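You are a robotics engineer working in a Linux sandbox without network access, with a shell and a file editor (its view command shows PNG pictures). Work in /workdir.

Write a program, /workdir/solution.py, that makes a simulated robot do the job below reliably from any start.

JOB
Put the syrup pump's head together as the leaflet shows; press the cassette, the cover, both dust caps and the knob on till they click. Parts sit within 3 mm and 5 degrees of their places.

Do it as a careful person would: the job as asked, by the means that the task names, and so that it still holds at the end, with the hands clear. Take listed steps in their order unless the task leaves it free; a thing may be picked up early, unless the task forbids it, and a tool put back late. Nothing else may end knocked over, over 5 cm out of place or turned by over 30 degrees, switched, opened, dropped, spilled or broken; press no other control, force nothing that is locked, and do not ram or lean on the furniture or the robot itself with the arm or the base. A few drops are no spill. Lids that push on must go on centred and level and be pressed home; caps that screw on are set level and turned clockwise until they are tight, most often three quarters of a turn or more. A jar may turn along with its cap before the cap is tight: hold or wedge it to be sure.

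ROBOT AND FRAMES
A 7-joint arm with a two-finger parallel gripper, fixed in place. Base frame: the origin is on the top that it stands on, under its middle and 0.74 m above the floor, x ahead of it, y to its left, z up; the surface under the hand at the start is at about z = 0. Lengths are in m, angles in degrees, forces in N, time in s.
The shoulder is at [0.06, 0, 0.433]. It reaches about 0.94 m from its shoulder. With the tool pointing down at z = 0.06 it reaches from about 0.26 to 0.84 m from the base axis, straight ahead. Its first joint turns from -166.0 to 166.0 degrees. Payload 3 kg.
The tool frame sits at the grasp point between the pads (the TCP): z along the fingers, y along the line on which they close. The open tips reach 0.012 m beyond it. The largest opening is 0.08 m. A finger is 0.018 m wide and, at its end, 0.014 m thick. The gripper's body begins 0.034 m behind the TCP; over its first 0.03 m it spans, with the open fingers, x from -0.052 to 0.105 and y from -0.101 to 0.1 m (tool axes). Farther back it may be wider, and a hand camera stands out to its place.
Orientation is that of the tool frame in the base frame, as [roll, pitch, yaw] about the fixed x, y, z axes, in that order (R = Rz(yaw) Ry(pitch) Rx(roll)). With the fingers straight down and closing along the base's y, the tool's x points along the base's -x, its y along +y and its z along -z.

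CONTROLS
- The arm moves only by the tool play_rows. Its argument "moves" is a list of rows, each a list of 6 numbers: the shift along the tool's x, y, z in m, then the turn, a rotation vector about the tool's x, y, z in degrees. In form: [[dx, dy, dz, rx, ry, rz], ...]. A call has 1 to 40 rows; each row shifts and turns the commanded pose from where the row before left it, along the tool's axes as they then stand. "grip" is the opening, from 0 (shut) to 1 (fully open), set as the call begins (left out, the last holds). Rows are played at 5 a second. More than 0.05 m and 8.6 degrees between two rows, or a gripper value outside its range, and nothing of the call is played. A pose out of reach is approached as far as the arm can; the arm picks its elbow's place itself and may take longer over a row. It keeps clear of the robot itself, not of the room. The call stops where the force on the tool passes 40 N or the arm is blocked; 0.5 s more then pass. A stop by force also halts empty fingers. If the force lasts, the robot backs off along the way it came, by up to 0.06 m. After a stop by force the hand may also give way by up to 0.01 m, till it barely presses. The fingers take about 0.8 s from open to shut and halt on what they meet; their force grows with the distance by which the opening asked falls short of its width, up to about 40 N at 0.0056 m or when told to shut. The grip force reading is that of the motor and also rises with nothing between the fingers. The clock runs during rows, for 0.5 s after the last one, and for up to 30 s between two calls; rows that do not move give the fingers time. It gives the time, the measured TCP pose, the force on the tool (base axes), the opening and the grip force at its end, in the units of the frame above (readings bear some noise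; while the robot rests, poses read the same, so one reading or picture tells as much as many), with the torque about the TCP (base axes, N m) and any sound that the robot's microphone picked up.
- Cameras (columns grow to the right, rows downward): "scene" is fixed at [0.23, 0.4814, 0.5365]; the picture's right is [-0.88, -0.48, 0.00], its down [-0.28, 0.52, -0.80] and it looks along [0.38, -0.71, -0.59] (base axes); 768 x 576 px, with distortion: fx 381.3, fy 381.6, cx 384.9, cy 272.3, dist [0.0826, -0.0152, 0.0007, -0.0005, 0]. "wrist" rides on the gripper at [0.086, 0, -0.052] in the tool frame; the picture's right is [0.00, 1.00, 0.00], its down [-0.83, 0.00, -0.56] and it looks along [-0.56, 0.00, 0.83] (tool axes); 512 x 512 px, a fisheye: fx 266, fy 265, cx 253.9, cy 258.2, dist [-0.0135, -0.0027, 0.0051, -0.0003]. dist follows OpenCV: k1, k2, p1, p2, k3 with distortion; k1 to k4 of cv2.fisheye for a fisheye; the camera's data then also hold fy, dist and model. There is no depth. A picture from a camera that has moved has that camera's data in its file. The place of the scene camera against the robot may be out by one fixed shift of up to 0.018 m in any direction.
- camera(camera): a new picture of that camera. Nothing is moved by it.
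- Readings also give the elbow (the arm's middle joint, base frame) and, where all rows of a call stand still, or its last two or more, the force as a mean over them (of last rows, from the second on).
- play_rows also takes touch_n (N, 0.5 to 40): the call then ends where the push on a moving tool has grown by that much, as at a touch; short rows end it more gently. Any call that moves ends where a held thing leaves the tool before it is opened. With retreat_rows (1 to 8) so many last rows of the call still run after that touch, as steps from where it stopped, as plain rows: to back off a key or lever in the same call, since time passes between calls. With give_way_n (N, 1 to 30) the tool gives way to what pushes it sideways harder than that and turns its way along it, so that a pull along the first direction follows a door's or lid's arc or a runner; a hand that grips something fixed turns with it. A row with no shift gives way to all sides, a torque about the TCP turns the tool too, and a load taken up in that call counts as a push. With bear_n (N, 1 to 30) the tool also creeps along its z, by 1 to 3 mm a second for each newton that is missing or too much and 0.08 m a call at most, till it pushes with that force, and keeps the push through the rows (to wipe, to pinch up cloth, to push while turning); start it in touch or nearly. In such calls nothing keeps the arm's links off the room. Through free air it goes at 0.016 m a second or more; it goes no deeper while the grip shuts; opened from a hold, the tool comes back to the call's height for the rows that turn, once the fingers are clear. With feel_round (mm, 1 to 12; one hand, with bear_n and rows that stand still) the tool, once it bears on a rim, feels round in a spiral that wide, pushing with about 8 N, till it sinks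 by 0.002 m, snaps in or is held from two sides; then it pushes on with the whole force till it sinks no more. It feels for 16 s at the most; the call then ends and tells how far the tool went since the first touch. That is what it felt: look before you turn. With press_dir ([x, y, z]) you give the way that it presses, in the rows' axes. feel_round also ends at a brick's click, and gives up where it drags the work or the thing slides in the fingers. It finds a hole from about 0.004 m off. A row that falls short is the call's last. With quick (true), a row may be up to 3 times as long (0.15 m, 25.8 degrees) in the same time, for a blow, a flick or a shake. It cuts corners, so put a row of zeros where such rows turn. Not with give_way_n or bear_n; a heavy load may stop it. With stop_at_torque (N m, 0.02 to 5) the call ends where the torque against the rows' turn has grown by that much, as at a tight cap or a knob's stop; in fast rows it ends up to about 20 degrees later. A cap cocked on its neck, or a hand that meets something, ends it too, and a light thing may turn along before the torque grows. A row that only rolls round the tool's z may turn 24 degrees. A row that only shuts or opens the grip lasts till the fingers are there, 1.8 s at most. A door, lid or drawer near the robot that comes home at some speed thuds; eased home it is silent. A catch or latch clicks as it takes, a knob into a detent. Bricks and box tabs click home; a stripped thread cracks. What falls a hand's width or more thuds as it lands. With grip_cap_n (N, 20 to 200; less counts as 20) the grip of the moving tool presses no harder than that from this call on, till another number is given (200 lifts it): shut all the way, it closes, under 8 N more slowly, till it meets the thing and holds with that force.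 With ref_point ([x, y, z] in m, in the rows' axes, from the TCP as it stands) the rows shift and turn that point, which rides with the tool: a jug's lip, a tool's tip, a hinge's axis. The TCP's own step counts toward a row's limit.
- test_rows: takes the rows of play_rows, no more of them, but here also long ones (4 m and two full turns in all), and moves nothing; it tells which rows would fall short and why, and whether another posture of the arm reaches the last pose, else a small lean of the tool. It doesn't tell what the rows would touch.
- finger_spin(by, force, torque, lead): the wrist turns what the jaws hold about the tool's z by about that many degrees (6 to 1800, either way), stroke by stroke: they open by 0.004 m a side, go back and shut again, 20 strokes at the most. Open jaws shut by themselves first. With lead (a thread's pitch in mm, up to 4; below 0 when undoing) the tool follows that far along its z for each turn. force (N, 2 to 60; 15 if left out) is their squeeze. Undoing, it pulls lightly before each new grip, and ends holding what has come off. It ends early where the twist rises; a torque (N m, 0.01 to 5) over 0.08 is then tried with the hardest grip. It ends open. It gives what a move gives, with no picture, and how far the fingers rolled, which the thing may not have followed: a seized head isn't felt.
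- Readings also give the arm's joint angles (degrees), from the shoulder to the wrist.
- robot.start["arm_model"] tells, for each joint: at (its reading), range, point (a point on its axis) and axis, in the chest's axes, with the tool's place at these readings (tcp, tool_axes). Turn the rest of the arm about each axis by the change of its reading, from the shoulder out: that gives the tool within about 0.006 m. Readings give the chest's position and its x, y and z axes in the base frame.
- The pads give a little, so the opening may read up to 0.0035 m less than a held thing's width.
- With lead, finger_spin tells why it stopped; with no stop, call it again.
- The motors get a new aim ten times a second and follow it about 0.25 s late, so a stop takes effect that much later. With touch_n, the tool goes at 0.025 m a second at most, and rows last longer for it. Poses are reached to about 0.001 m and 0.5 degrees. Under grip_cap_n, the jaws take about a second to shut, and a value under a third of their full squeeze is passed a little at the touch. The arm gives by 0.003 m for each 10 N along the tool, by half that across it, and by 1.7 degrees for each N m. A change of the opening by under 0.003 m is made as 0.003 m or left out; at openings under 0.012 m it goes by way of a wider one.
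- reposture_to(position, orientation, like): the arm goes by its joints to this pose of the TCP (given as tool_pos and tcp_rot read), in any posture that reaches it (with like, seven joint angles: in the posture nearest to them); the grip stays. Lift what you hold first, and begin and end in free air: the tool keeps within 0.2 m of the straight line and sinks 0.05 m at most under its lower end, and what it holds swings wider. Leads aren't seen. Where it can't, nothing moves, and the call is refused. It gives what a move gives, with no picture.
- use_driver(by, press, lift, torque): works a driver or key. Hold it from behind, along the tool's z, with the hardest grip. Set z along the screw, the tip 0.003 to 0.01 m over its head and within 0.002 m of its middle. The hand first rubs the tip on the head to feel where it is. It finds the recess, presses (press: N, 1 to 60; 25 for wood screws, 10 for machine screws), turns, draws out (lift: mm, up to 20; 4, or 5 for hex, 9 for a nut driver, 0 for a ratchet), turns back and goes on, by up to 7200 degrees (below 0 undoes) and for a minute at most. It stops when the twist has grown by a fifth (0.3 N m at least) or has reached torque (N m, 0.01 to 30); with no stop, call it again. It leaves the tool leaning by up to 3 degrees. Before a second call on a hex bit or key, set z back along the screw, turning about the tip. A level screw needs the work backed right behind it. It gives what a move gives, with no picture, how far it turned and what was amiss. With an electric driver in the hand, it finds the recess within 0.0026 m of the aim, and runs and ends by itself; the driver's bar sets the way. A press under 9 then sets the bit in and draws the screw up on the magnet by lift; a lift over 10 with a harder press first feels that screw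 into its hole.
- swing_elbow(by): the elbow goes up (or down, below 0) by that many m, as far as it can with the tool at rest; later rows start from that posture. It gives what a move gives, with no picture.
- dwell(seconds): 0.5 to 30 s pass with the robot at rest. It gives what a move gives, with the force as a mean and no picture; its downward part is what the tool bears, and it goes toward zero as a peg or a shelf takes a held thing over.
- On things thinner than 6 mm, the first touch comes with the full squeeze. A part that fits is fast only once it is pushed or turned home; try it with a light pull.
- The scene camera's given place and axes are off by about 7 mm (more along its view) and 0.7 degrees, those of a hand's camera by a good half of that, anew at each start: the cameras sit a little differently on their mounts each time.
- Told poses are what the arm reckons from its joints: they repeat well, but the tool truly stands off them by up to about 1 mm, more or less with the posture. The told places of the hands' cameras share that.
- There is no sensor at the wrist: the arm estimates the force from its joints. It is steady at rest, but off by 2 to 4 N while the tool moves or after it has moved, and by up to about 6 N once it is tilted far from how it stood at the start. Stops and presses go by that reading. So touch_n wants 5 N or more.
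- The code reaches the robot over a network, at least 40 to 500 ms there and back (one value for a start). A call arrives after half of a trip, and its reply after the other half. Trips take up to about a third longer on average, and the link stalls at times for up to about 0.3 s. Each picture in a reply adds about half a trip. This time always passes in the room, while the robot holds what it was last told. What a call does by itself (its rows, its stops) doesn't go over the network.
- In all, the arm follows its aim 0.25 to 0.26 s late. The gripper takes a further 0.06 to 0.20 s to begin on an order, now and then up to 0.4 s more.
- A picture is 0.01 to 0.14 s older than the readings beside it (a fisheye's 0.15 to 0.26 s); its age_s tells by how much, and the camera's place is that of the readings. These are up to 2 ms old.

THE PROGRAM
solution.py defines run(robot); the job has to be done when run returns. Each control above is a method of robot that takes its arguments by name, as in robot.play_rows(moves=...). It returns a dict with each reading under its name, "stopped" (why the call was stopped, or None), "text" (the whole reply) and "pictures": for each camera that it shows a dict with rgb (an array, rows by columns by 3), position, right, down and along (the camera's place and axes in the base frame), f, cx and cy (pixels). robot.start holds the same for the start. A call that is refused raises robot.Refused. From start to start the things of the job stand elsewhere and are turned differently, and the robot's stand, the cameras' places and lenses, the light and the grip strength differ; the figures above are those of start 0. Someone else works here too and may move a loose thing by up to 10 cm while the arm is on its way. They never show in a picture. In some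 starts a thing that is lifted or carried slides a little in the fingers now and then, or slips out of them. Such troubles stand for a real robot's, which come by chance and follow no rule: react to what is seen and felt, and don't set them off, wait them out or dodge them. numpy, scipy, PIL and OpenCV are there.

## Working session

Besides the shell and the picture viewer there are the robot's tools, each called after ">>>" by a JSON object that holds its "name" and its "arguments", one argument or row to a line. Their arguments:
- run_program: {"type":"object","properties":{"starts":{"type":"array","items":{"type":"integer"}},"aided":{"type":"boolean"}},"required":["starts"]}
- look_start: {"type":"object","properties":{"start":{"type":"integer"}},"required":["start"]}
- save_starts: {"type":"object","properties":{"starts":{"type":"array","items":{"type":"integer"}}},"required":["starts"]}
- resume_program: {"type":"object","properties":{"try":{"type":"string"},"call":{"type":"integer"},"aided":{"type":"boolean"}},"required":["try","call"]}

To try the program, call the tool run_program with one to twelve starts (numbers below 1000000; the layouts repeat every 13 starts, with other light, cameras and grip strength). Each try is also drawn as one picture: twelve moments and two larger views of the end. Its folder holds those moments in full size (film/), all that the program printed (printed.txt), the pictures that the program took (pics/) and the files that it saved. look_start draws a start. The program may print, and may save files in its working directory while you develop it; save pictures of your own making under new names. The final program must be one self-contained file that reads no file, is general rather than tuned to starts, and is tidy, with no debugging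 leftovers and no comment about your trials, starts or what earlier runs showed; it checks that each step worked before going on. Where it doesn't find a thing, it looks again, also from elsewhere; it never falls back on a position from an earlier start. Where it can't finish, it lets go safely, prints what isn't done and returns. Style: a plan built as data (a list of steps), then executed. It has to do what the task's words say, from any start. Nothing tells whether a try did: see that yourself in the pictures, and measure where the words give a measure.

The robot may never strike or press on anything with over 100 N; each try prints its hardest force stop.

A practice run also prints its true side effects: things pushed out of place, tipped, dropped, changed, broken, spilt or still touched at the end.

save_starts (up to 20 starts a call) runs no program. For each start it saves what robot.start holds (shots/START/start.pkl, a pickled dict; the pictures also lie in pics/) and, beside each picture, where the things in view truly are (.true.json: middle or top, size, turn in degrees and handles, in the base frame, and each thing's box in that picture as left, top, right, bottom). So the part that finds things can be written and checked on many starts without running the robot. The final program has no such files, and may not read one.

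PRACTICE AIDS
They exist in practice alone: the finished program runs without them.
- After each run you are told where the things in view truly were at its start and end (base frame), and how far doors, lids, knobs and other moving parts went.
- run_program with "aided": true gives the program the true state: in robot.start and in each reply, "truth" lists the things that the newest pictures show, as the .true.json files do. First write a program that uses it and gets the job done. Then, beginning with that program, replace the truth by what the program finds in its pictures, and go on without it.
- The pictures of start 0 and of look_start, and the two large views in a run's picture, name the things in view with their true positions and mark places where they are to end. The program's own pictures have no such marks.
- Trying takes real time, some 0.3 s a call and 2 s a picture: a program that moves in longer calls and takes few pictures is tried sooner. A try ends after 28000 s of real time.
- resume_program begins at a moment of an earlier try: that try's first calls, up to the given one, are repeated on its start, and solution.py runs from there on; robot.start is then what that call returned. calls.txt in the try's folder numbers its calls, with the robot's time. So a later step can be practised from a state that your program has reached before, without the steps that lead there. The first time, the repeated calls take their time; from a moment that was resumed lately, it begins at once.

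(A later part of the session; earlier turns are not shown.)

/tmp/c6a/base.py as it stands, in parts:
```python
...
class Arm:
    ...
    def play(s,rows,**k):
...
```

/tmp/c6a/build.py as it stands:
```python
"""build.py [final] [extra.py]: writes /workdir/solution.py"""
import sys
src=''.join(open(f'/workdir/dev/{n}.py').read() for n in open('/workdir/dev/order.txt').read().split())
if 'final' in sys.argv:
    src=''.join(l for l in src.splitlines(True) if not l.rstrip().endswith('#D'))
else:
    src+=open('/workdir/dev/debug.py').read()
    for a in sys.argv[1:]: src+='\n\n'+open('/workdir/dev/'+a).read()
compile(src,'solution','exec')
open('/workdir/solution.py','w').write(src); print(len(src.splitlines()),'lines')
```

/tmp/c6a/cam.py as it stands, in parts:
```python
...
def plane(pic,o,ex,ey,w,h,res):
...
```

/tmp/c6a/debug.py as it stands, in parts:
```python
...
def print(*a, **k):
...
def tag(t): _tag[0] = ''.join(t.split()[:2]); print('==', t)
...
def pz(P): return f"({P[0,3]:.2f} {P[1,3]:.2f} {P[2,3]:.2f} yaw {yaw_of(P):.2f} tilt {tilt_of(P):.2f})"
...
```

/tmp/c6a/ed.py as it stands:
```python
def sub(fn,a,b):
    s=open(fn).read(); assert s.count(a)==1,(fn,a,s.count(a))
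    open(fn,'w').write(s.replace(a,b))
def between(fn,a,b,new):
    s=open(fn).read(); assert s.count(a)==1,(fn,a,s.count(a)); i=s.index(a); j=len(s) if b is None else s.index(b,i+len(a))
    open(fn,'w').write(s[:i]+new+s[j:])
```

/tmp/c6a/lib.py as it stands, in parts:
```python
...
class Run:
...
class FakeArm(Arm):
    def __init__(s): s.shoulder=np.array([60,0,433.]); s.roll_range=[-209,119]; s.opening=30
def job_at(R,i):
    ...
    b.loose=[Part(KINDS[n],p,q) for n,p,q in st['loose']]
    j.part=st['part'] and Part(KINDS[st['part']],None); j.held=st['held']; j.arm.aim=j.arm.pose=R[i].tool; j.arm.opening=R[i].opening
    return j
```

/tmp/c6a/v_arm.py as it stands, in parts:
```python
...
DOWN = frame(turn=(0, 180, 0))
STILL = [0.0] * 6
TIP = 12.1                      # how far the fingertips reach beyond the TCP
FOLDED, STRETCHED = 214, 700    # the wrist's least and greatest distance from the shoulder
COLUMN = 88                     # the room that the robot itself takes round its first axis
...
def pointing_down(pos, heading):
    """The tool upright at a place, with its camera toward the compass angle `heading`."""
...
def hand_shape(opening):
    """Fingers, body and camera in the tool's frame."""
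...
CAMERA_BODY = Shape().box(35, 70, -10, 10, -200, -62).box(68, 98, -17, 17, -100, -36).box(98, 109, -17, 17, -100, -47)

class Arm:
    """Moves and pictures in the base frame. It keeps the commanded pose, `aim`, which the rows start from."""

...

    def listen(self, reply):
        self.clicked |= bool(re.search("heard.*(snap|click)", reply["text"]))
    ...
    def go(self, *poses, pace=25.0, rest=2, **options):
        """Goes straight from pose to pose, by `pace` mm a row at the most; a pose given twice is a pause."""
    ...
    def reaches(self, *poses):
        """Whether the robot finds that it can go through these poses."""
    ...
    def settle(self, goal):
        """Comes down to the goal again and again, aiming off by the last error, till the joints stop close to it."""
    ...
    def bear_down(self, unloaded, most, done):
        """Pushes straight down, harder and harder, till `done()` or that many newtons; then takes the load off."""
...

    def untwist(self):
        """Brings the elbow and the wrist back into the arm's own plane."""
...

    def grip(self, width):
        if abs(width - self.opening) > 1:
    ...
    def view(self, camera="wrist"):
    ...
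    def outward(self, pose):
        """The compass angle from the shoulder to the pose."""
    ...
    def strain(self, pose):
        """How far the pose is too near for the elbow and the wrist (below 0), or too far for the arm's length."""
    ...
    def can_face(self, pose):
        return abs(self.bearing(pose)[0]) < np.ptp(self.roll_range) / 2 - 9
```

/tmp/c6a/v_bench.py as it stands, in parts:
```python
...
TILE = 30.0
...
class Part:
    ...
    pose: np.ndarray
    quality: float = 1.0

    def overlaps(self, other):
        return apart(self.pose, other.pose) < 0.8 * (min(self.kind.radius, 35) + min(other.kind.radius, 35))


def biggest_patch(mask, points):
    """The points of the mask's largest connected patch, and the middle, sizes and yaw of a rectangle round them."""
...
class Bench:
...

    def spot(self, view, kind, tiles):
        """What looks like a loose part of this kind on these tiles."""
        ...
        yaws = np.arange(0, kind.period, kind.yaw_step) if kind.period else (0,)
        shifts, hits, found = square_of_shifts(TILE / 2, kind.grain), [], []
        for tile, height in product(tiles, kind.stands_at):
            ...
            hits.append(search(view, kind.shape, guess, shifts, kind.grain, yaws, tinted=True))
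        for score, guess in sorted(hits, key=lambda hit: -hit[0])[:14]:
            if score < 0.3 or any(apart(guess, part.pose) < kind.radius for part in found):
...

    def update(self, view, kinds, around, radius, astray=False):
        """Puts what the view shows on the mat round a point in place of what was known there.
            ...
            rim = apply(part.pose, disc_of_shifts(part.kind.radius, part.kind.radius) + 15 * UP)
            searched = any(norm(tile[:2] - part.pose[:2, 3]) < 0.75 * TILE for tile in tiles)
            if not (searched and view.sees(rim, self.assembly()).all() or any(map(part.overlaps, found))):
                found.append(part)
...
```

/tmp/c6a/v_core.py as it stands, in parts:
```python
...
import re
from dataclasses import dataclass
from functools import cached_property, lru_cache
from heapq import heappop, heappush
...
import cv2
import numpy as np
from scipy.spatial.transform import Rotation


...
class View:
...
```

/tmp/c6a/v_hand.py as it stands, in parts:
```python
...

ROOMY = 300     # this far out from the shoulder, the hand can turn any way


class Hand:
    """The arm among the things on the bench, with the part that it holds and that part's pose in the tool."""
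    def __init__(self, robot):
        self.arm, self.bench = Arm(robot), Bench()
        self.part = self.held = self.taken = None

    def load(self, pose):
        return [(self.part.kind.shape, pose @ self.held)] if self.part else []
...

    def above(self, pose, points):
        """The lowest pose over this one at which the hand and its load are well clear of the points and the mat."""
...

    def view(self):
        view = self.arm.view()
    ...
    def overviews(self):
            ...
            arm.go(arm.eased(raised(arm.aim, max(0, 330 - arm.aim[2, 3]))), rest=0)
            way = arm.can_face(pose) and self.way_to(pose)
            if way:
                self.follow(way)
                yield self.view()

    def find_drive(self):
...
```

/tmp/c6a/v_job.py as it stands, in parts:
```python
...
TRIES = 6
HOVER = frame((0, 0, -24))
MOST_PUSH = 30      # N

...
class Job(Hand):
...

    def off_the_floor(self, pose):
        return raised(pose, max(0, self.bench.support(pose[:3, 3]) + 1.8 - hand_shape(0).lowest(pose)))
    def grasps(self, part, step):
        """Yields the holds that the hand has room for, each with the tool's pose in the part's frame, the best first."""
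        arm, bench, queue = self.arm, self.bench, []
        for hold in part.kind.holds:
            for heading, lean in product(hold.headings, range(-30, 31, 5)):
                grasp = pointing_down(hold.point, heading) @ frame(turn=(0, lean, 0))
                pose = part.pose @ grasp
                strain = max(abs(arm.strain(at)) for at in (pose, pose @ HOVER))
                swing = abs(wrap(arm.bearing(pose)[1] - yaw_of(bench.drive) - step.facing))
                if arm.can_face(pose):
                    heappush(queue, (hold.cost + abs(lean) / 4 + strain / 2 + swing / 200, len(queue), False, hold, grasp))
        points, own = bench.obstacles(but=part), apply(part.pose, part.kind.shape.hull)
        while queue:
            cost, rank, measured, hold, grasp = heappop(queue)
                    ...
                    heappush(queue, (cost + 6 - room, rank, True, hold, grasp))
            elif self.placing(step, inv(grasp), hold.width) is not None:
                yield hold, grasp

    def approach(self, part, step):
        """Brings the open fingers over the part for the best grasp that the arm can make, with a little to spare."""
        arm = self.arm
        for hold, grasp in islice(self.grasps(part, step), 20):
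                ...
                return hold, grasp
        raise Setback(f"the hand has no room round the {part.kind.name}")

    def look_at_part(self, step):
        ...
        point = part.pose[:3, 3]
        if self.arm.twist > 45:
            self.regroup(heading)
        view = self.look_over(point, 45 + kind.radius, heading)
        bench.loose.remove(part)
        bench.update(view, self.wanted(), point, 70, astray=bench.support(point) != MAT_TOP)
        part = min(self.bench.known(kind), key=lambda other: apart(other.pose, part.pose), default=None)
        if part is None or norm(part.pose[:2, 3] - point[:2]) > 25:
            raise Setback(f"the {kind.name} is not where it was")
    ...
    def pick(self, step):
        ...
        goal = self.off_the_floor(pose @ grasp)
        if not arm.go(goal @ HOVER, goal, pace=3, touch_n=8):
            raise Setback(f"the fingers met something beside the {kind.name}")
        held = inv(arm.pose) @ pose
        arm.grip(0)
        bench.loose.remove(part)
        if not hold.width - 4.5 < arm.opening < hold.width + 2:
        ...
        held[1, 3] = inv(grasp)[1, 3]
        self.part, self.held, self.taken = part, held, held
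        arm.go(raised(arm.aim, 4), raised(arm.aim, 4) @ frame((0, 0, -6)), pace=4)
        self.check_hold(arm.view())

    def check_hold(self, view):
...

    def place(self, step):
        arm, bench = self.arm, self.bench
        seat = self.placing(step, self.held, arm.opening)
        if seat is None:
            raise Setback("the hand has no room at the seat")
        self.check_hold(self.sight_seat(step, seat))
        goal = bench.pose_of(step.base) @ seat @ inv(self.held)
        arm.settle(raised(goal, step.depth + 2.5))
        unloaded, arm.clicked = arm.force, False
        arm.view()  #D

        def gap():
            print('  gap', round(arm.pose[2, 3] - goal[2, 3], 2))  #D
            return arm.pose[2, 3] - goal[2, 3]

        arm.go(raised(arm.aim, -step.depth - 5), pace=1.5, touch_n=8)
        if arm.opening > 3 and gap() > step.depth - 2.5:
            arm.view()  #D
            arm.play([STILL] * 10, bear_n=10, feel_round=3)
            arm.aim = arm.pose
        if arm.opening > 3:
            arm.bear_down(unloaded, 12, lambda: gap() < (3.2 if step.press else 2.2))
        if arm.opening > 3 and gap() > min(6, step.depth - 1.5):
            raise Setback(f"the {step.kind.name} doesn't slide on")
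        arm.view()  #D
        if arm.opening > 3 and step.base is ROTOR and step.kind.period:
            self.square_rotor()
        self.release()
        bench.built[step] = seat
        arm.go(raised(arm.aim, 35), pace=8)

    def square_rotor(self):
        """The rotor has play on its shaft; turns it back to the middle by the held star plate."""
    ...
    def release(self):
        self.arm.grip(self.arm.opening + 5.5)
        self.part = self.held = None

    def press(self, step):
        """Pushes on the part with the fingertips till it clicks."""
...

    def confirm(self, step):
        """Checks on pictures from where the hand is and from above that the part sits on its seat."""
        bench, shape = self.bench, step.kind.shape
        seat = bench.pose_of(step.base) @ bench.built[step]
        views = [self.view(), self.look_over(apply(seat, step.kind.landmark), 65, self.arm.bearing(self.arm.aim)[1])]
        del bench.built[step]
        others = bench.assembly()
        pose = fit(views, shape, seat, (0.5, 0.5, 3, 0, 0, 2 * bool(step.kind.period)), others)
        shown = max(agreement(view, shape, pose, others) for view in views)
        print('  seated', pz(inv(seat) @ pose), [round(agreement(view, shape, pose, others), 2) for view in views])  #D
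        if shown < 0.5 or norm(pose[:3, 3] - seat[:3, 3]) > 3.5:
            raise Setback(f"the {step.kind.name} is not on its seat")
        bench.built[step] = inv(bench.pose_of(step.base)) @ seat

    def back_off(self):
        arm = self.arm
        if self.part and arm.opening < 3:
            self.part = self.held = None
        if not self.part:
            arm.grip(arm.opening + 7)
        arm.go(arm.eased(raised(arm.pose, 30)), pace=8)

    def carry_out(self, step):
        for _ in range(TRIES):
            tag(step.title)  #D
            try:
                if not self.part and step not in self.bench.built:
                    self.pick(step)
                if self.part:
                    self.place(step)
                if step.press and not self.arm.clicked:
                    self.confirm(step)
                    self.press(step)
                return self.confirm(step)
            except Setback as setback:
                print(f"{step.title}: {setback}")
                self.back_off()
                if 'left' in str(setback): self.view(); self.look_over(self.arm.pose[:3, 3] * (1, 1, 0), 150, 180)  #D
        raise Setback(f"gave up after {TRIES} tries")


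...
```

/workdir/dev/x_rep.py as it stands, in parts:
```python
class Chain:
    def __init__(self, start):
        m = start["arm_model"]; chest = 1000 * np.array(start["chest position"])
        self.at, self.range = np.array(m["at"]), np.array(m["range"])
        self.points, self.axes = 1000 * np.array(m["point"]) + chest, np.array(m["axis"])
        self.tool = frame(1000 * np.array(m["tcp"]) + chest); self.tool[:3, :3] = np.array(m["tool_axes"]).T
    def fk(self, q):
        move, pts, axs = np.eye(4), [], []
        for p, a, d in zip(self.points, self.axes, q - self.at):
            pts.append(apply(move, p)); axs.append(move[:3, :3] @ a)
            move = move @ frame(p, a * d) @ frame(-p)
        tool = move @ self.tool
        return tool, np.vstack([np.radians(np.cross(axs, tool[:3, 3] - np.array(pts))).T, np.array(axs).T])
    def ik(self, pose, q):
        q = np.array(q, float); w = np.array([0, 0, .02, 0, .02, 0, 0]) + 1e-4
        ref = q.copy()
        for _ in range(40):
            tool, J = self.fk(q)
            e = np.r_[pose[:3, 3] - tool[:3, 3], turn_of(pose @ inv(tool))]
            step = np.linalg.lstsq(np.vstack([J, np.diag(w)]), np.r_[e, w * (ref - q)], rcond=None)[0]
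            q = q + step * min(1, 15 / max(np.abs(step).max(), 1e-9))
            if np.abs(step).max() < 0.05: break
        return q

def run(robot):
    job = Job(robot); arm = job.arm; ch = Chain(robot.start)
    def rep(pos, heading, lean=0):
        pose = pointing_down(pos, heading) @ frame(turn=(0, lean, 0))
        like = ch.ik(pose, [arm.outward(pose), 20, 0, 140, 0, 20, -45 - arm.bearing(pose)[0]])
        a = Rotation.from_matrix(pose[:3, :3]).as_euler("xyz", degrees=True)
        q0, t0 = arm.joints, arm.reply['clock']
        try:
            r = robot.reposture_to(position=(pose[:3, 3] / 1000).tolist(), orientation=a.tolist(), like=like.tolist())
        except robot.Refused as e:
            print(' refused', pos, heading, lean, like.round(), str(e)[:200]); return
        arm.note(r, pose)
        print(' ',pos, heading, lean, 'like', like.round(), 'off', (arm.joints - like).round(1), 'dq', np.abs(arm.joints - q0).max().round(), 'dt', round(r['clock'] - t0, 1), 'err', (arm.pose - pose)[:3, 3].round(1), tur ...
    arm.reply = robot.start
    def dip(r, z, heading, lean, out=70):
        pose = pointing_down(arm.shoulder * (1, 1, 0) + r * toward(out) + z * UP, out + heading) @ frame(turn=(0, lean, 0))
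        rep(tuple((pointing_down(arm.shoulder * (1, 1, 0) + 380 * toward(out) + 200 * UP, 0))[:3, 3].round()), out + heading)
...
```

```bash
cd /workdir/dev; python3 - <<'E'
from ed import *
sub('v_core.py',"import numpy as np\nfrom scipy.spatial","import numpy as np\nfrom scipy.optimize import least_squares\nfrom scipy.spatial")
# ---- arm
sub('v_arm.py',"FOLDED, STRETCHED = 214, 700 ","FOLDED, STRETCHED = 222, 700 ")
between('v_arm.py',"class Arm:\n","    def listen(",'''class Chain:
    """The arm's joints, as the robot's own model gives them."""

    def __init__(self, start):
        model, chest = start["arm_model"], np.array(start["chest position"])
        self.at, self.axes = np.array(model["at"]), np.array(model["axis"])
        self.low, self.high = (np.array(model["range"]) + (2, -2)).T
        self.points = 1000 * (chest + model["point"])
        self.tool = frame(1000 * (chest + model["tcp"]))
        self.tool[:3, :3] = np.transpose(model["tool_axes"])

    def tool_at(self, joints):
        move = np.eye(4)
        for point, axis, change in zip(self.points, self.axes, joints - self.at):
            move = move @ frame(point, axis * change) @ frame(-point)
        return move @ self.tool

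    def joints_for(self, pose, near):
        """The joint angles for a pose that twist the elbow and the wrist least; None if it is out of reach."""
        def miss(joints):
            tool = self.tool_at(joints)
            return np.r_[tool[:3, 3] - pose[:3, 3], turn_of(tool @ inv(pose)), 0.02 * joints[[2, 4]]]

        best = least_squares(miss, np.clip(near, self.low + 1, self.high - 1), bounds=(self.low, self.high),
                             ftol=1e-4, max_nfev=60)
        return best.x if norm(best.fun[:6]) < 0.5 and twist_of(best.x) < 75 else None


def twist_of(joints):
    """How far the elbow and the wrist are turned out of the arm's own plane."""
    return np.abs(joints[[2, 4]]).max()


def cramped(joints):
    """Whether the elbow is nearly folded or the wrist nearly straight, so that rows would twist the arm."""
    return joints[3] > 162 or joints[5] < 6


class Arm:
    """Moves and pictures in the base frame. It keeps the commanded pose, `aim`, which the rows start from."""

    def __init__(self, robot):
        self.robot, self.chain = robot, Chain(robot.start)
        self.shoulder, self.roll_range = self.chain.points[0], (self.chain.low[6], self.chain.high[6])
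        self.mount_error, self.told_offset, self.clicked = np.eye(4), np.zeros(3), False
        self.note(robot.start)

    def note(self, reply, aim=None):
        self.pose = frame(1000 * np.array(reply["tool_pos"]))
        self.pose[:3, :3] = Rotation.from_euler("xyz", reply["tcp_rot"], degrees=True).as_matrix()
        self.opening, self.force = 1000 * reply["opening"], np.array(reply["force"], float)
        self.joints = np.array(reply["joint angles"], float)
        self.stopped = reply["stopped"] or ("the arm can't get there" if "out of reach" in reply["text"] else None)
        self.aim = self.pose if aim is None or self.stopped else aim
        self.listen(reply)

''')
between('v_arm.py',"    def untwist(self):","    def grip(",'''    def posture(self, pose):
        roll = np.mean(self.roll_range) - self.bearing(pose)[0]
        return self.chain.joints_for(pose, [self.outward(pose), 25, 0, 140, 0, 15, roll])

    def swing(self, pose, joints):
        """Goes to the pose by the joints; says whether the robot agreed to."""
        angles = Rotation.from_matrix(pose[:3, :3]).as_euler("xyz", degrees=True)
        try:
            self.note(self.robot.reposture_to(position=(pose[:3, 3] / 1000).tolist(), orientation=angles.tolist(),
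                                              like=joints.tolist()))
        except self.robot.Refused:
            print('  refused', pz(pose @ DOWN), joints)  #D
            return False
        print('  swung', joints.round(), 'OTHER' * (np.abs(joints - self.joints).max() > 15))  #D
        return True

''')
sub('v_arm.py',"np.ptp(self.roll_range) / 2 - 9","np.ptp(self.roll_range) / 2 - 7")
# ---- hand
sub('v_hand.py','''ROOMY = 300     # this far out from the shoulder, the hand can turn any way


''','')
between('v_hand.py',"    def above(self, pose, points):","    def view(self):",'''    def clear_at(self, pose, points, margin):
        """Whether the hand and its load keep that far off the points and the mat."""
        points = points[np.linalg.norm(points[:, :2] - pose[:2, 3], axis=1) < 240]
        solids = [(hand_shape(self.arm.opening), pose), (CAMERA_BODY, pose), *self.load(pose)]
        return not any(shape.lowest(at) < MAT_TOP + margin or shape.strikes(at, points, margin) for shape, at in solids)

    def above(self, pose, points):
        """The lowest pose over this one at which the hand and its load are well clear."""
        while not self.clear_at(self.arm.eased(pose), points, 10):
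            pose = raised(pose, 5)
        return pose

    def route(self, start, end, points):
        """Poses from over the start to over the end, above all that lies between and no higher than need be."""
        arm = self.arm
        (_, from_heading, from_lean), (_, to_heading, to_lean) = arm.bearing(start), arm.bearing(end)
        count = max(apart(start, end) / 22, abs(to_heading - from_heading) / 7.5, norm(to_lean - from_lean) / 7.5)
        path = [pointing_down(mix(start[:3, 3], end[:3, 3], t), mix(from_heading, to_heading, t))
                @ frame(turn=mix(from_lean, to_lean, t)) for t in np.linspace(0, 1, int(count) + 2)]
        heights = np.array([self.above(pose, points)[2, 3] for pose in path])
        rows_between = np.abs(np.arange(len(path))[:, None] - np.arange(len(path)))
        heights = (heights - 20 * np.maximum(rows_between - 1, 0)).max(1)
        return [arm.eased(raised(pose, height - pose[2, 3])) for pose, height in zip(path, heights)]

    def swing_to(self, pose, points):
        """Goes to the pose by the joints if the hand stays clear and near the straight line; says whether it did."""
        arm, joints = self.arm, self.arm.posture(pose)
        if joints is None:
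            return False
        count = np.abs((joints - arm.joints) / (1.2, 1.2, 1.5, 1.5, 3, 3, 5)).max()
        for t in np.linspace(0, 1, int(count) + 2)[1:]:
            at = arm.chain.tool_at(mix(arm.joints, joints, t))
            off = (at - mix(arm.pose, pose, t))[:3, 3]
            if norm(off) > 150 or off[2] < -40 or arm.fouls_itself(at) or not self.clear_at(at, points, 5):
                return False
        return arm.swing(pose, joints)

    def check_move(self, goal):
        if self.arm.stopped or norm(self.arm.pose[:3, 3] - goal[:3, 3]) > 15:
            raise Setback(self.arm.stopped or "the arm didn't get there")

    def get_to(self, goal):
        """Goes to the goal, by rows where the arm has room and else by its joints; says whether there was a way."""
        arm, points = self.arm, self.bench.obstacles()
        joints = arm.posture(goal)
        if joints is None:
            print('  no posture', pz(goal @ DOWN))  #D
            return False
        path = self.route(arm.aim, goal, points)
        awkward = cramped(joints) or cramped(arm.joints) or twist_of(arm.joints) > (60 if self.part else 25)
        if not awkward and arm.reaches(*path[::1 + len(path) // 25], path[-1], goal):
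            arm.go(path[0], *path, path[-1], goal, pace=30)
        else:
            if not self.clear_at(arm.pose, points, 10):
                arm.go(path[0], pace=10)
            path = [arm.eased(raised(path[0], height)) for height in (140, 60)] + path
            while path:
                reached = next((k for k in reversed(range(len(path))) if self.swing_to(path[k], points)), None)
                if reached is None:
                    print('  no way to', pz(goal @ DOWN))  #D
                    return False
                self.check_move(path[reached])
                path = path[reached + 1:]
            if not np.allclose(arm.pose, goal, atol=2):
                arm.go(goal, pace=10)
        self.check_move(goal)
        arm.aim = arm.pose
        return True

    def travel(self, *goals):
        """Goes to the first of the goals that the arm can get to."""
        if not any(map(self.get_to, goals)):
            raise Setback("the arm can't get there")

''')
sub('v_hand.py','''            way = arm.can_face(pose) and self.way_to(pose)
            if way:
                self.follow(way)
                yield self.view()
''','''            if arm.can_face(pose) and self.get_to(pose):
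                yield self.view()
''')
# ---- job
between('v_job.py',"            pose = part.pose @ grasp\n            heading = arm.bearing(pose)[1]","        raise Setback(f\"the hand has no room round",'''            pose = part.pose @ grasp
            inward = shifted(pose, -3 * toward(arm.outward(pose)))
            arm.grip(hold.width + 10)
            print('  grasp', pz(grasp @ DOWN))  #D
            if arm.posture(pose) is not None and self.get_to(pose @ HOVER) and arm.reaches(pose, inward, inward @ HOVER):
                return hold, grasp
''')
sub('v_job.py','''        if self.arm.twist > 45:
            self.regroup(heading)
''','')
E
grep -n 'twist\b\|regroup\|way_to\|follow\|ROOMY' v_*.py
```

```text
v_arm.py:49:        """The joint angles for a pose that twist the elbow and the wrist least; None if it is out of reach."""
v_arm.py:65:    """Whether the elbow is nearly folded or the wrist nearly straight, so that rows would twist the arm."""
v_arm.py:130:            error, twist = self.pose[:3, 3] - goal[:3, 3], turn_of(self.pose @ inv(goal))
v_arm.py:133:            if norm(error[:2]) < 0.3 and norm(twist) < 0.4:
v_arm.py:135:            aim = turned(shifted(aim, -0.7 * error), -0.6 * twist)
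v_job.py:205:        twist = wrap(yaw_of(bench.drive) - yaw_of(rotor), 90)
v_job.py:206:        if abs(twist) > 1.5:
v_job.py:207:            move = turned(rotor, (twist + 0.8 * np.sign(twist)) * UP) @ inv(rotor)
v_job.py:209:            bench.set_pose(ROTOR, turned(rotor, twist * UP))
```

```bash
cd /workdir/dev; python3 - <<'E'
from ed import *
sub('v_hand.py','''for height in (140, 60)] + path
            while path:
''','''for height in (140, 60)] + path + [goal]
            while len(path) > 1:
''')
sub('v_hand.py','''            if not np.allclose(arm.pose, goal, atol=2):
                arm.go(goal, pace=10)
''','''            if path:
                arm.go(goal, pace=10)
''')
sub('v_hand.py','''        self.part = self.held = self.taken = None

''','''        self.part = self.held = self.taken = self.hold = None

    def lost(self):
        return self.part is not None and self.arm.opening < 0.6 * self.hold.width

''')
sub('v_hand.py','''    def check_move(self, goal):
''','''    def check_load(self):
        if self.lost():
            raise Setback(f"the {self.part.kind.name} slipped out of the fingers")

    def check_move(self, goal):
        self.check_load()
''')
# bench: known parts are hints
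between('v_bench.py',"        shifts, hits, found = square_of_shifts","        for score, guess in sorted(hits",'''        shifts, found = square_of_shifts(TILE / 2, kind.grain), []
        guesses = [flat(*tile[:2], self.support(tile) + height, yaw_of(self.drive))
                   for tile, height in product(tiles, kind.stands_at)]
        hits = [search(view, kind.shape, guess, shifts, kind.grain, yaws, tinted=True) for guess in guesses]
        hits += [search(view, kind.shape, part.pose, square_of_shifts(3, kind.grain), kind.grain)
                 for part in self.known(kind) if part.perched and covered(part, tiles)]
''')
sub('v_bench.py','''    quality: float = 1.0

''','''    quality: float = 1.0
    perched: bool = False

''')
sub('v_bench.py','''            searched = any(norm(tile[:2] - part.pose[:2, 3]) < 0.75 * TILE for tile in tiles)
            if not (searched and view''','''            if not (covered(part, tiles) and view''')
sub('v_bench.py','''def biggest_patch(''','''def covered(part, tiles):
    return any(norm(tile[:2] - part.pose[:2, 3]) < 0.75 * TILE for tile in tiles)


def biggest_patch(''')
sub('v_bench.py','''    def spot(self, view''','''    def free_spots(self, radius):
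        """Places on the mat for a part, those first that leave the hand most room."""
        spots = square_of_shifts(MAT_HALF[0], 20)
        spots = apply(self.mat, spots[np.all(np.abs(spots[:, :2]) < MAT_HALF - radius - 15, axis=1)])
        points = self.obstacles()
        room = np.linalg.norm(spots[:, None, :2] - points[:, :2], axis=2) - radius - np.minimum(points[:, 2], 75)
        ease = np.minimum(room.min(1), 35) - np.abs(np.linalg.norm(spots[:, :2], axis=1) - 560) / 8
        return spots[np.argsort(-ease)]

    def spot(self, view''')
E
sed -n '/def spot/,/def right_way/p' v_bench.py
```

```text
    def spot(self, view, kind, tiles):
        """What looks like a loose part of this kind on these tiles."""
        others = self.assembly()
        yaws = np.arange(0, kind.period, kind.yaw_step) if kind.period else (0,)
        shifts, found = square_of_shifts(TILE / 2, kind.grain), []
        guesses = [flat(*tile[:2], self.support(tile) + height, yaw_of(self.drive))
                   for tile, height in product(tiles, kind.stands_at)]
        hits = [search(view, kind.shape, guess, shifts, kind.grain, yaws, tinted=True) for guess in guesses]
        hits += [search(view, kind.shape, part.pose, square_of_shifts(3, kind.grain), kind.grain)
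                 for part in self.known(kind) if part.perched and covered(part, tiles)]
        for score, guess in sorted(hits, key=lambda hit: -hit[0])[:14]:
            if score < 0.3 or any(apart(guess, part.pose) < kind.radius for part in found):
                continue
            pose = home_in(view, kind.shape, guess, 1.5 * kind.grain, kind.yaw_step / 2, 0.3, others)
            pose = self.right_way_round(view, kind, pose, others)
            whole = len(kind.shape.outline(apply(inv(pose), view.eye))[0])
            shown = len(visible_edges(view, kind.shape, pose, others)[0]) / whole
            quality = agreement(view, kind.shape, pose, others) * min(1.0, shown / 0.7)
            if quality > 0.65:
                found.append(Part(kind, pose, quality + score))
                found[-1].dbg = (score, quality, shown)  #D
        return found

    def right_way_round(self, view, kind, pose, others):
```

```bash
cd /workdir/dev; python3 - <<'E'
from ed import *
sub('v_bench.py',"    perched: bool = False\n","")
sub('v_bench.py',"if part.perched and covered(part, tiles)]","if covered(part, tiles)]")
between('v_bench.py',"    def right_way_round(self","    def update(",'''    def right_way_round(self, views, kind, pose, others):
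        """Of the turns at which a part looks much the same, the one that the pictures favour, or else the drive's."""
        def merit(option):
            shown = np.mean([agreement(view, kind.shape, option, others) for view in views]) if kind.keyed else 0
            return shown + 0.012 * (abs(wrap(yaw_of(option) - yaw_of(self.drive))) < 45)

        return max((pose @ flat(yaw=yaw) for yaw in np.arange(0, 360, kind.period or 360)), key=merit)

''')
sub('v_bench.py',"self.right_way_round(view, kind","self.right_way_round([view], kind")
# job
sub('v_job.py','''            elif self.placing(step, inv(grasp), hold.width) is not None:
                yield hold, grasp
''','''            elif self.placing(step, inv(grasp), hold.width) is not None:
                yield hold, grasp
            else:
                roundabout.append((hold, grasp))
        yield from roundabout
''')
sub('v_job.py','''        """Yields the holds that the hand has room for, each with the tool's pose in the part's frame, the best first."""
        arm, bench, queue = self.arm, self.bench, []''','''        """Yields the holds that the hand has room for, each with the tool's pose in the part's frame, the best first.

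        Last come those with which the part can't go onto its seat, but can be moved to a better place.
        """
        arm, bench, queue, roundabout = self.arm, self.bench, [], []''')
sub('v_job.py','''        bench.loose.remove(part)
        bench.update(view, self.wanted(), point, 70, astray=bench.support(point) != MAT_TOP)
''','''        bench.update(view, self.wanted(), point, 70, astray=bench.support(point) != MAT_TOP)
        bench.loose = [other for other in bench.loose if other is not part]
''')
sub('v_job.py','''        held = inv(arm.pose) @ pose
        arm.grip(0)
''','''        held, arm.clicked = inv(arm.pose) @ pose, False
        arm.grip(0)
''')
sub('v_job.py','''        self.part, self.held, self.taken = part, held, held
        arm.go(raised(arm.aim, 4), raised(arm.aim, 4) @ frame((0, 0, -6)), pace=4)
        self.check_hold(arm.view())
''','''        self.part, self.hold, self.held, self.taken = part, hold, held, held
        arm.go(raised(arm.aim, 4), raised(arm.aim, 4) @ frame((0, 0, -6)), pace=4)
        self.check_load()
''')
between('v_job.py',"    def place(self, step):","    def square_rotor(",'''    def place(self, step):
        arm, bench = self.arm, self.bench
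        seat = self.placing(step, self.held, arm.opening)
        if seat is None:
            raise Setback("the hand has no room at the seat")
        self.check_hold(self.sight_seat(step, seat))
        goal = bench.pose_of(step.base) @ seat @ inv(self.held)
        arm.settle(raised(goal, step.depth + 2.5))
        unloaded = arm.force
        arm.view()  #D

        def gap():
            self.check_load()
            print('  gap', round(arm.pose[2, 3] - goal[2, 3], 2))  #D
            return arm.pose[2, 3] - goal[2, 3]

        arm.go(raised(arm.aim, -step.depth - 5), pace=1.5, touch_n=8)
        if gap() > step.depth - 2.5:
            arm.view()  #D
            arm.play([STILL] * 10, bear_n=10, feel_round=3)
            arm.aim = arm.pose
        arm.bear_down(unloaded, 12, lambda: gap() < (3.2 if step.press else 2.2))
        if gap() > min(6, step.depth - 1.5):
            raise Setback(f"the {step.kind.name} doesn't slide on")
        arm.view()  #D
        if step.kind is STAR:
            self.square_rotor()
        self.release()
        bench.built[step] = seat

''')
sub('v_job.py','''        self.part = self.held = None

    def press(''','''        self.part = None
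        self.arm.go(raised(self.arm.aim, 35), pace=8)

    def press(''')
between('v_job.py',"    def confirm(self, step):",None,'''    def confirm(self, step):
        """Checks on pictures, if need be from several sides, that the part sits on its seat."""
        bench, kind = self.bench, step.kind
        seat, heading = bench.pose_of(step.base) @ bench.built[step], self.arm.bearing(self.arm.aim)[1]
        others, views = bench.assembly()[:-1], [self.view()]
        for swing in (0, 90, -90):
            views.append(self.look_over(apply(seat, kind.landmark), 65, heading + swing))
            pose, shown = self.find_over(views, kind, seat, (0,), others)
            if shown < 0.6:
                pose, shown = self.find_over(views, kind, seat, np.arange(0, step.depth + 4, 4), others)
            pose = bench.right_way_round(views, kind, pose, others)
            error = inv(seat) @ pose
            print('  seated', pz(error), [round(agreement(view, kind.shape, pose, others), 2) for view in views])  #D
            if shown > 0.5 and norm(error[:3, 3]) < 3.5 and abs(yaw_of(error)) < 5:
                return
        del bench.built[step]
        if shown > 0.5:
            bench.loose.append(Part(kind, pose, SURE))
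        else:
            self.hunt(seat)
        raise Setback(f"the {kind.name} is not on its seat")

    @staticmethod
    def find_over(views, kind, seat, heights, others):
        """The part's pose near one of these heights over its seat, and how well it shows there."""
        poses = [fit(views, kind.shape, raised(seat, height), (0.5, 0.5, 3, 0, 0, 2 * bool(kind.period)), others)
                 for height in heights]
        return max(((pose, max(agreement(view, kind.shape, pose, others) for view in views)) for pose in poses),
                   key=lambda hit: hit[1])

    # ------------------------------------------------------------ when something goes wrong

    def hunt(self, where):
        """Looks round a place for a part that has fallen there."""
        point = np.r_[where[:2, 3], self.bench.support(where[:3, 3])]
        view = self.look_over(point, 130, self.arm.bearing(self.arm.aim)[1])
        self.bench.update(view, self.wanted(), point, 150, astray=True)
        print('  loose', [(p.kind.name, *np.round(p.pose[:3, 3]).astype(int).tolist(), round(p.quality, 2)) for p in self.bench.loose])  #D

    def lower(self, depth):
        """Lets the held part down till it stands, and lets go of it."""
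        arm = self.arm
        arm.go(raised(arm.aim, -depth), pace=2, touch_n=7)
        self.check_load()
        self.bench.loose.append(Part(self.part.kind, arm.pose @ self.held, SURE))
        self.release()

    def set_down(self):
        """Stands the held part on the mat, where it is easy to take again."""
        arm, bench, points = self.arm, self.bench, self.bench.obstacles()
        for spot, yaw in product(bench.free_spots(self.part.kind.radius)[:40:4], SQUARE):
            goal = flat(*spot, yaw_of(bench.drive) + yaw) @ inv(self.held)
            if arm.can_face(goal) and room_round(raised(goal, 5), arm.opening + 6, points):
                if self.get_to(raised(goal, 20)):
                    return self.lower(24)
        raise Setback(f"there is no room to set the {self.part.kind.name} down")

    def recover(self, step):
        """Gets the hand empty and clear, and finds out where a part that slipped has ended."""
        arm, bench = self.arm, self.bench
        if self.part and not self.lost():
            arm.go(raised(arm.pose, 30), pace=5)
            if not self.lost():
                return self.set_down()
        fallen, self.part = self.part and [arm.pose @ self.held], None
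        arm.grip(arm.opening + 7)
        arm.go(arm.eased(raised(arm.pose, 30)), pace=8)
        if fallen and apart(fallen[0], bench.seat(step)) < 10:
            bench.built[step] = frame(step.seat)
        elif fallen:
            self.hunt(fallen[0])

    # ------------------------------------------------------------ the steps in their order

    def mount(self, step):
        if step not in self.bench.built:
            self.pick(step)
            self.place(step)
        if step.press and not self.arm.clicked:
            self.confirm(step)
            self.press(step)
        self.confirm(step)

    def attempt(self, title, action, step=None):
        """Tries an action till it works, tidying up after each setback."""
        for tried in range(TRIES):
            tag(title)  #D
            try:
                if tried:
                    self.recover(step)
                return action()
            except (Setback, self.arm.robot.Refused) as setback:
                print(f"{title}: {setback}")
        raise Setback(f"gave up after {TRIES} tries")

    def let_go(self):
        """Leaves the hand empty and above the things."""
        if self.part and not self.lost():
            try:
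                self.set_down()
            except Setback:
                self.lower(self.arm.pose[2, 3])
        self.arm.grip(self.arm.opening + 7)
        self.arm.go(self.arm.eased(raised(self.arm.pose, 60)), pace=8)


def run(robot):
    job, left = Job(robot), list(PLAN)
    try:
        job.attempt("finding the parts", job.prepare)
        for step in PLAN:
            job.attempt(step.title, partial(job.mount, step), step)
            left.remove(step)
    except Setback as setback:
        print(f"Stopped: {setback}. Not done: " + "; ".join(step.title for step in left))
    with suppress(Setback, robot.Refused):
        job.let_go()
''')
sub('v_core.py',"from functools import cached_property, lru_cache","from functools import cached_property, lru_cache, partial")
sub('v_core.py',"from dataclasses","from contextlib import suppress\nfrom dataclasses")
sub('lib.py',"    def __init__(s): s.shoulder=np.array([60,0,433.]); s.roll_range=[-209,119]; s.opening=30","    def __init__(s): s.chain=Chain(pickle.load(open('/workdir/shots/0/start.pkl','rb'))); s.shoulder=np.array([60,0,433.]); s.roll_range=[-207,117]; s.opening=30")
sub('lib.py',"j.arm.opening=R[i].opening","j.arm.opening=R[i].opening; j.arm.joints=np.array(R[i].reply['joint angles'])")
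E
cat > t.py <<'E'
from lib import *
import time
a=FakeArm()
for r,z,h,l in [(130,36,0,-25),(130,57,0,-25),(130,57,-20,-25),(150,57,0,-20),(220,26,180,0),(220,50,180,0),(220,50,180,10),(240,26,270,0),(240,26,270,20),(400,100,90,0),(400,100,45,0),(400,100,75,25),(750,30,180,0),(800,30,180,0),(300,170,180,0)]:
    p=pointing_down((60+r,0,z),h)@frame(turn=(0,l,0)); t=time.time(); q=a.posture(p); print(r,z,h,l,None if q is None else q.round(),round(a.strain(p)),round(time.time()-t,3))
R=Run('/workdir/runs/018_start104'); j=job_at(R,54); print(j.bench.free_spots(8)[:40:4].round())
# margins of the star's orientation
for r in sorted(glob.glob('/workdir/runs/01[78]_*')):
    R=Run(r); idx=[i for i in sorted(R.f) if 'starplate' in R.f[i]]
    if len(idx)<4: continue
    j=job_at(R,idx[-1]); b=j.bench
    if PLAN[5] not in b.built: continue
    seat=b.pose_of(STAR); others=b.assembly()[:-1]; vs=[R[i] for i in idx[-2:]]
    pose,sh=Job.find_over(vs,STAR,seat,(0,),others)
    print(r[-12:],np.array([[agreement(v,STAR.shape,pose@flat(yaw=y),others) for y in SQUARE] for v in vs]).ravel())
E
python3 t.py
```

```text
130 36 0 -25 [  -0.   37.    6.  172.   19.   -4. -193.] -1 0.034
130 57 0 -25 None -17 0.026
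130 57 -20 -25 [ -14.   32.   18.  172.   50.    0. -206.] -17 0.03
150 57 0 -20 None -17 0.031
220 26 180 0 None -12 0.037
220 50 180 0 None -8 0.057
220 50 180 10 [  0.  32.   0. 170.  -0. -12.   0.] 0 0.038
240 26 270 0 [  0.  44.  -0. 167.   0. -31. -90.] -8 0.034
240 26 270 20 [ 45.  47. -19. 166.   9. -21. -68.] 0 0.079
400 100 90 0 [  0.  25.  -0. 152.  -0.   3.  90.] 0 0.025
400 100 45 0 [  9.  25.  -4. 151.  24.   4. 117.] 0 0.017
400 100 75 25 [-53.  35.  44. 151.  34.   2.  57.] 0 0.088
750 30 180 0 [ 0. 74. -0. 59. -0. 47.  0.] 0 0.028
800 30 180 0 None 38 0.03
300 170 180 0 None -3 0.024
[[600. 105.  10.]
 [620. 105.  10.]
 [500. 107.  10.]
 [678.   4.  10.]
 [620.  85.  10.]
 [480. 108.  10.]
 [700.  83.  10.]
 [719.  43.  10.]
 [738.  22.  10.]
 [658.  24.  10.]]
017_start100 [0.75 0.69 0.72 0.7  0.87 0.82 0.85 0.82]
/017_start13 [0.83 0.81 0.81 0.8  0.88 0.85 0.84 0.85]
/017_start14 [0.75 0.76 0.75 0.72 0.88 0.83 0.84 0.83]
/017_start17 [0.85 0.78 0.79 0.8  0.92 0.89 0.88 0.87]
/017_start18 [0.72 0.68 0.73 0.69 0.79 0.75 0.74 0.75]
/017_start25 [0.71 0.68 0.69 0.65 0.84 0.78 0.8  0.79]
018_start101 [0.77 0.76 0.75 0.72 0.85 0.8  0.81 0.8 ]
018_start102 [0.7  0.71 0.7  0.68 0.82 0.77 0.79 0.8 ]
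018_start103 [0.76 0.72 0.75 0.72 0.81 0.76 0.77 0.76]
018_start105 [0.74 0.73 0.73 0.69 0.83 0.78 0.79 0.79]
018_start106 [0.76 0.73 0.74 0.74 0.89 0.88 0.86 0.87]
018_start107 [0.68 0.65 0.66 0.64 0.72 0.67 0.72 0.68]
018_start108 [0.79 0.75 0.79 0.74 0.76 0.71 0.72 0.73]
018_start109 [0.83 0.79 0.82 0.8  0.84 0.82 0.8  0.8 ]
018_start110 [0.79 0.74 0.78 0.75 0.79 0.76 0.76 0.75]
018_start111 [0.74 0.69 0.74 0.7  0.84 0.78 0.78 0.77]
018_start112 [0.81 0.78 0.8  0.78 0.85 0.81 0.82 0.82]
```

```bash
cd /workdir/dev; python3 - <<'E'
from ed import *
sub('v_arm.py','+ (2, -2)).T','+ (1, -1)).T')
sub('v_arm.py',"np.ptp(self.roll_range) / 2 - 7","np.ptp(self.roll_range) / 2 - 8")
sub('v_job.py',"HOVER = frame((0, 0, -24))\n","")
sub('v_job.py','''    def off_the_floor(''','''    def hover(self, pose):
        return self.arm.eased(pose @ frame((0, 0, -24)))

    def off_the_floor(''')
sub('v_job.py',"strain = max(abs(arm.strain(at)) for at in (pose, pose @ HOVER))","strain = abs(arm.strain(raised(pose, 8)))")
sub('v_job.py',"for at in (pose, pose @ HOVER))\n                clear","for at in (pose, self.hover(pose)))\n                clear")
between('v_job.py',"            inward = shifted(pose, -3","        raise Setback(f\"the hand has no room round",'''            inward = shifted(pose, -3 * toward(arm.outward(pose)))
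            arm.grip(hold.width + 10)
            print('  grasp', pz(grasp @ DOWN))  #D
            if arm.posture(pose) is not None and self.get_to(self.hover(pose)):
                if arm.reaches(pose, inward, self.hover(inward)):
                    return hold, grasp
''')
sub('v_job.py',"arm.go(goal @ HOVER, goal,","arm.go(self.hover(goal), goal,")
sub('lib.py',"[-207,117]","[-208,118]")
E
grep -n HOVER v_*.py; cat > t.py <<'E'
from lib import *
import time
for r in ('017_start25','017_start17','018_start112','018_start106','018_start110','018_start109'):
  R=Run('/workdir/runs/'+r)
  for nm,k in (('cassette',6),('coveronto',7),('redcap',8)):
    idx=[i for i in sorted(R.f) if nm in R.f[i]]
    if not idx: continue
    j=job_at(R,idx[0]); st=PLAN[k]; part=j.bench.known(st.kind)[0]; t=time.time(); out=[]
    for hold,g in islice(j.grasps(part,st),3):
        p=part.pose@g; q=j.arm.posture(p); h=j.arm.posture(j.hover(p)); b=j.arm.bearing(p)
        out.append((round(wrap(b[1]-j.arm.outward(p))),round(b[2][1]),q is not None and q[2:6].round().astype(int).tolist(),h is not None and h[2:6].round().astype(int).tolist()))
    print(r,nm,round(apart(part.pose,frame(j.arm.shoulder))),*out)
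E
python3 t.py
```

```text
017_start25 cassette 231 (-153, 10, [-5, 172, 3, -18], [-7, 172, 2, -4]) (-153, 15, [-8, 170, 3, -9], [-10, 172, 3, -4]) (-153, 20, [-10, 168, 2, -1], [-13, 169, 1, 4])
017_start25 coveronto 130 (-36, -30, [11, 171, -3, 0], [14, 173, -2, 6]) (-36, -25, [17, 173, 18, -8], [13, 173, 6, 6]) (-21, -25, [6, 173, -2, -6], [7, 173, -1, 6])
017_start25 redcap 219 (12, -5, [-1, 168, 1, -25], False) (-3, -5, [0, 168, 0, -25], [0, 171, 0, -21]) (-18, -5, [1, 168, -1, -26], [2, 171, -1, -22])
017_start17 cassette 236 (-153, 10, [-5, 171, 3, -17], [-6, 172, 2, -6]) (-153, 15, [-8, 169, 3, -8], [-10, 171, 3, -3]) (-153, 5, [-2, 172, 2, -26], [-3, 172, 1, -6])
017_start17 coveronto 132 (-33, -30, [11, 171, -2, 1], [13, 172, -1, 7]) (-33, -25, [13, 173, 9, -7], [13, 173, 7, 5]) (-18, -25, [5, 173, -2, -5], [7, 172, -1, 7])
017_start17 redcap 222 (-2, -5, [0, 168, 0, -25], [0, 171, 0, -21]) (13, -5, [-1, 168, 1, -25], [-1, 171, 1, -21]) (-17, -5, [1, 168, -1, -25], [2, 171, -1, -21])
018_start112 cassette 217 (-175, 10, False, [-1, 172, 0, -5]) (-175, 15, [-2, 169, 1, -7], [-2, 171, 0, -2]) (-175, 5, False, [-1, 172, 0, -4])
018_start112 coveronto 164 (18, -20, [-5, 171, 2, -8], [-7, 172, 1, 1]) (3, -20, [-1, 171, 0, -7], [-1, 172, 0, 0]) (138, 20, [11, 172, -5, -12], [14, 173, -4, -2])
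018_start106 cassette 246 (-159, 5, [-2, 171, 1, -22], False) (-159, 10, [-4, 169, 2, -14], [-5, 171, 2, -9]) (-159, 0, [0, 172, 0, -32], [0, 172, 0, -10])
018_start106 coveronto 150 (-36, -25, [11, 171, -3, -5], [13, 173, -4, 1]) (-36, -30, [13, 169, -2, 4], [16, 170, -1, 9]) (-141, 30, [-14, 169, 2, 3], [-17, 171, 1, 8])Traceback (most recent call last):
  File "/workdir/dev/t.py", line 8, in <module>
    j=job_at(R,idx[0]); st=PLAN[k]; part=j.bench.known(st.kind)[0]; t=time.time(); out=[]
                                         ~~~~~~~~~~~~~~~~~~~~~~^^^
IndexError: list index out of range
```

```bash
cd /workdir/dev; cat > t.py <<'E'
from lib import *
import time
a=FakeArm(); c=a.chain
rng=np.random.default_rng(0); res={}
def trial(pose,**k):
    roll=np.mean(a.roll_range)-a.bearing(pose)[0]; near=[a.outward(pose),25,0,140,0,15,roll]
    def miss(j):
        t=c.tool_at(j); return np.r_[t[:3,3]-pose[:3,3],turn_of(t@inv(pose)),0.02*j[[2,4]]]
    b=least_squares(miss,np.clip(near,c.low+1,c.high-1),bounds=(c.low,c.high),**k)
    return norm(b.fun[:6])<0.5 and twist_of(b.x)<75, b.nfev, b
opts=dict(a=dict(ftol=1e-4,max_nfev=60),b=dict(max_nfev=200),d=dict(method='dogbox',max_nfev=100),e=dict(ftol=1e-4,max_nfev=100,x_scale=10.))
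tot={k:[0,0] for k in opts}; n=0
for _ in range(150):
    p=pointing_down((*(np.array([60,0])+rng.uniform(130,700)**1*toward(rng.uniform(-40,40))[:2]*rng.choice([1,.5])),rng.uniform(25,200)),rng.uniform(0,360))@frame(turn=(0,rng.choice([0,0,-25,25,10]),0))
    p=a.eased(p)
    if not a.can_face(p) or a.strain(p): continue
    n+=1; r={k:trial(p,**o) for k,o in opts.items()}
    for k in r: tot[k][0]+=r[k][0]; tot[k][1]+=r[k][1]
    if not all(x[0] for x in r.values()): print(pz(p@DOWN),{k:(int(x[0]),x[1]) for k,x in r.items()},r['a'][2].x.round(),norm(r['a'][2].fun[:6]).__round__(2))
print(n,tot)
E
python3 t.py
```

```text
(381.54 48.23 120.13 yaw 157.44 tilt 19.39) {'a': (0, 36), 'b': (0, 39), 'd': (1, 9), 'e': (0, 36)} [ -14.   18.   15.  155. -119.   18.  -39.] 0.15
(249.89 -146.93 27.80 yaw 95.35 tilt 18.81) {'a': (0, 54), 'b': (0, 61), 'd': (1, 10), 'e': (0, 54)} [ -50.   36.    9.  154. -118.   27.  -19.] 0.11
(367.98 176.97 184.71 yaw 95.73 tilt 25.00) {'a': (0, 16), 'b': (0, 18), 'd': (1, 12), 'e': (0, 16)} [  26.    3.    4.  160.   75.   23. -138.] 0.08
(640.55 -306.60 146.84 yaw -130.84 tilt 25.00) {'a': (1, 22), 'b': (1, 23), 'd': (0, 100), 'e': (1, 22)} [ -5.  48. -21.  94. -11.  49. 118.] 0.01
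(244.95 129.14 53.84 yaw 135.70 tilt 4.00) {'a': (0, 32), 'b': (0, 36), 'd': (1, 6), 'e': (0, 29)} [ -18.   37.   26.  158. -115.   19.  -15.] 0.13
(371.83 -87.91 132.16 yaw 39.89 tilt 25.00) {'a': (0, 19), 'b': (0, 22), 'd': (1, 13), 'e': (0, 19)} [ -14.   13.   -0.  158.  107.   21. -160.] 0.12
(259.40 -118.76 26.15 yaw -114.18 tilt 25.00) {'a': (0, 57), 'b': (0, 59), 'd': (1, 9), 'e': (0, 57)} [-44.  37.   9. 153. 101.  19. -25.] 0.12
(359.22 -110.96 108.28 yaw -126.28 tilt 25.00) {'a': (0, 25), 'b': (0, 29), 'd': (1, 8), 'e': (0, 25)} [-34.  19.  12. 156.  92.  20.  13.] 0.11
132 {'a': [np.int64(125), 2836], 'b': [np.int64(125), 3011], 'd': [np.int64(131), 1086], 'e': [np.int64(125), 2855]}
```

```bash
cd /workdir/dev; python3 - <<'E'
from ed import *
sub('v_arm.py','ftol=1e-4, max_nfev=60)','method="dogbox", max_nfev=60)')
E
cat > t.py <<'E'
from lib import *
import time
for r in ('017_start25','018_start112','018_start106','018_start110','018_start109'):
  R=Run('/workdir/runs/'+r)
  for nm,k in (('cassette',6),('coveronto',7),('redcap',8)):
    idx=[i for i in sorted(R.f) if nm in R.f[i]]
    if not idx: continue
    j=job_at(R,idx[0]); st=PLAN[k]; part=j.bench.known(st.kind)[0]; t=time.time(); out=[]
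    for hold,g in islice(j.grasps(part,st),3):
        p=part.pose@g; q=j.arm.posture(p); h=j.arm.posture(j.hover(p)); b=j.arm.bearing(p)
        out.append((round(wrap(b[1]-j.arm.outward(p))),round(b[2][1]),q is not None and q[2:6].round().astype(int).tolist(),h is not None and h[2:6].round().astype(int).tolist()))
    print(r,nm,round(apart(part.pose,frame(j.arm.shoulder))),*out)
E
python3 t.py; python3 build.py
```

```text
017_start25 cassette 231 (-153, 10, [-5, 172, 3, -18], [-7, 172, 2, -4]) (-153, 15, [-8, 170, 3, -9], [-10, 172, 3, -4]) (-153, 20, [-10, 168, 2, -1], [-13, 169, 1, 4])
017_start25 coveronto 130 (-36, -30, [11, 171, -3, 0], [14, 173, -2, 6]) (-36, -25, [17, 173, 18, -8], [13, 173, 6, 6]) (-21, -25, [6, 173, -2, -6], [7, 173, -1, 6])
017_start25 redcap 219 (12, -5, [-1, 168, 1, -25], [-1, 171, 1, -22]) (-3, -5, [0, 168, 0, -25], [0, 171, 0, -21]) (-18, -5, [1, 168, -1, -26], [2, 171, -1, -22])
018_start112 cassette 217 (-175, 10, [-1, 171, 1, -16], [-1, 172, 0, -5]) (-175, 15, [-2, 169, 1, -7], [-2, 171, 0, -2]) (-175, 5, [0, 172, 0, -25], [-1, 172, 0, -4])
018_start112 coveronto 164 (18, -20, [-5, 171, 2, -8], [-7, 172, 1, 1]) (3, -20, [-1, 171, 0, -7], [-1, 172, 0, 0]) (138, 20, [11, 172, -5, -12], [14, 173, -4, -2])
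018_start106 cassette 246 (-159, 5, [-2, 171, 1, -22], [-3, 172, 1, -10]) (-159, 10, [-4, 169, 2, -14], [-5, 171, 2, -9]) (-159, 0, [0, 172, 0, -32], [0, 172, 0, -10])
018_start106 coveronto 150 (-36, -25, [11, 171, -3, -5], [13, 173, -4, 1]) (-36, -30, [13, 169, -2, 4], [16, 170, -1, 9]) (-141, 30, [-14, 169, 2, 3], [-17, 171, 1, 8])
1582 linesTraceback (most recent call last):
  File "/workdir/dev/t.py", line 8, in <module>
    j=job_at(R,idx[0]); st=PLAN[k]; part=j.bench.known(st.kind)[0]; t=time.time(); out=[]
                                         ~~~~~~~~~~~~~~~~~~~~~~^^^
IndexError: list index out of range
```

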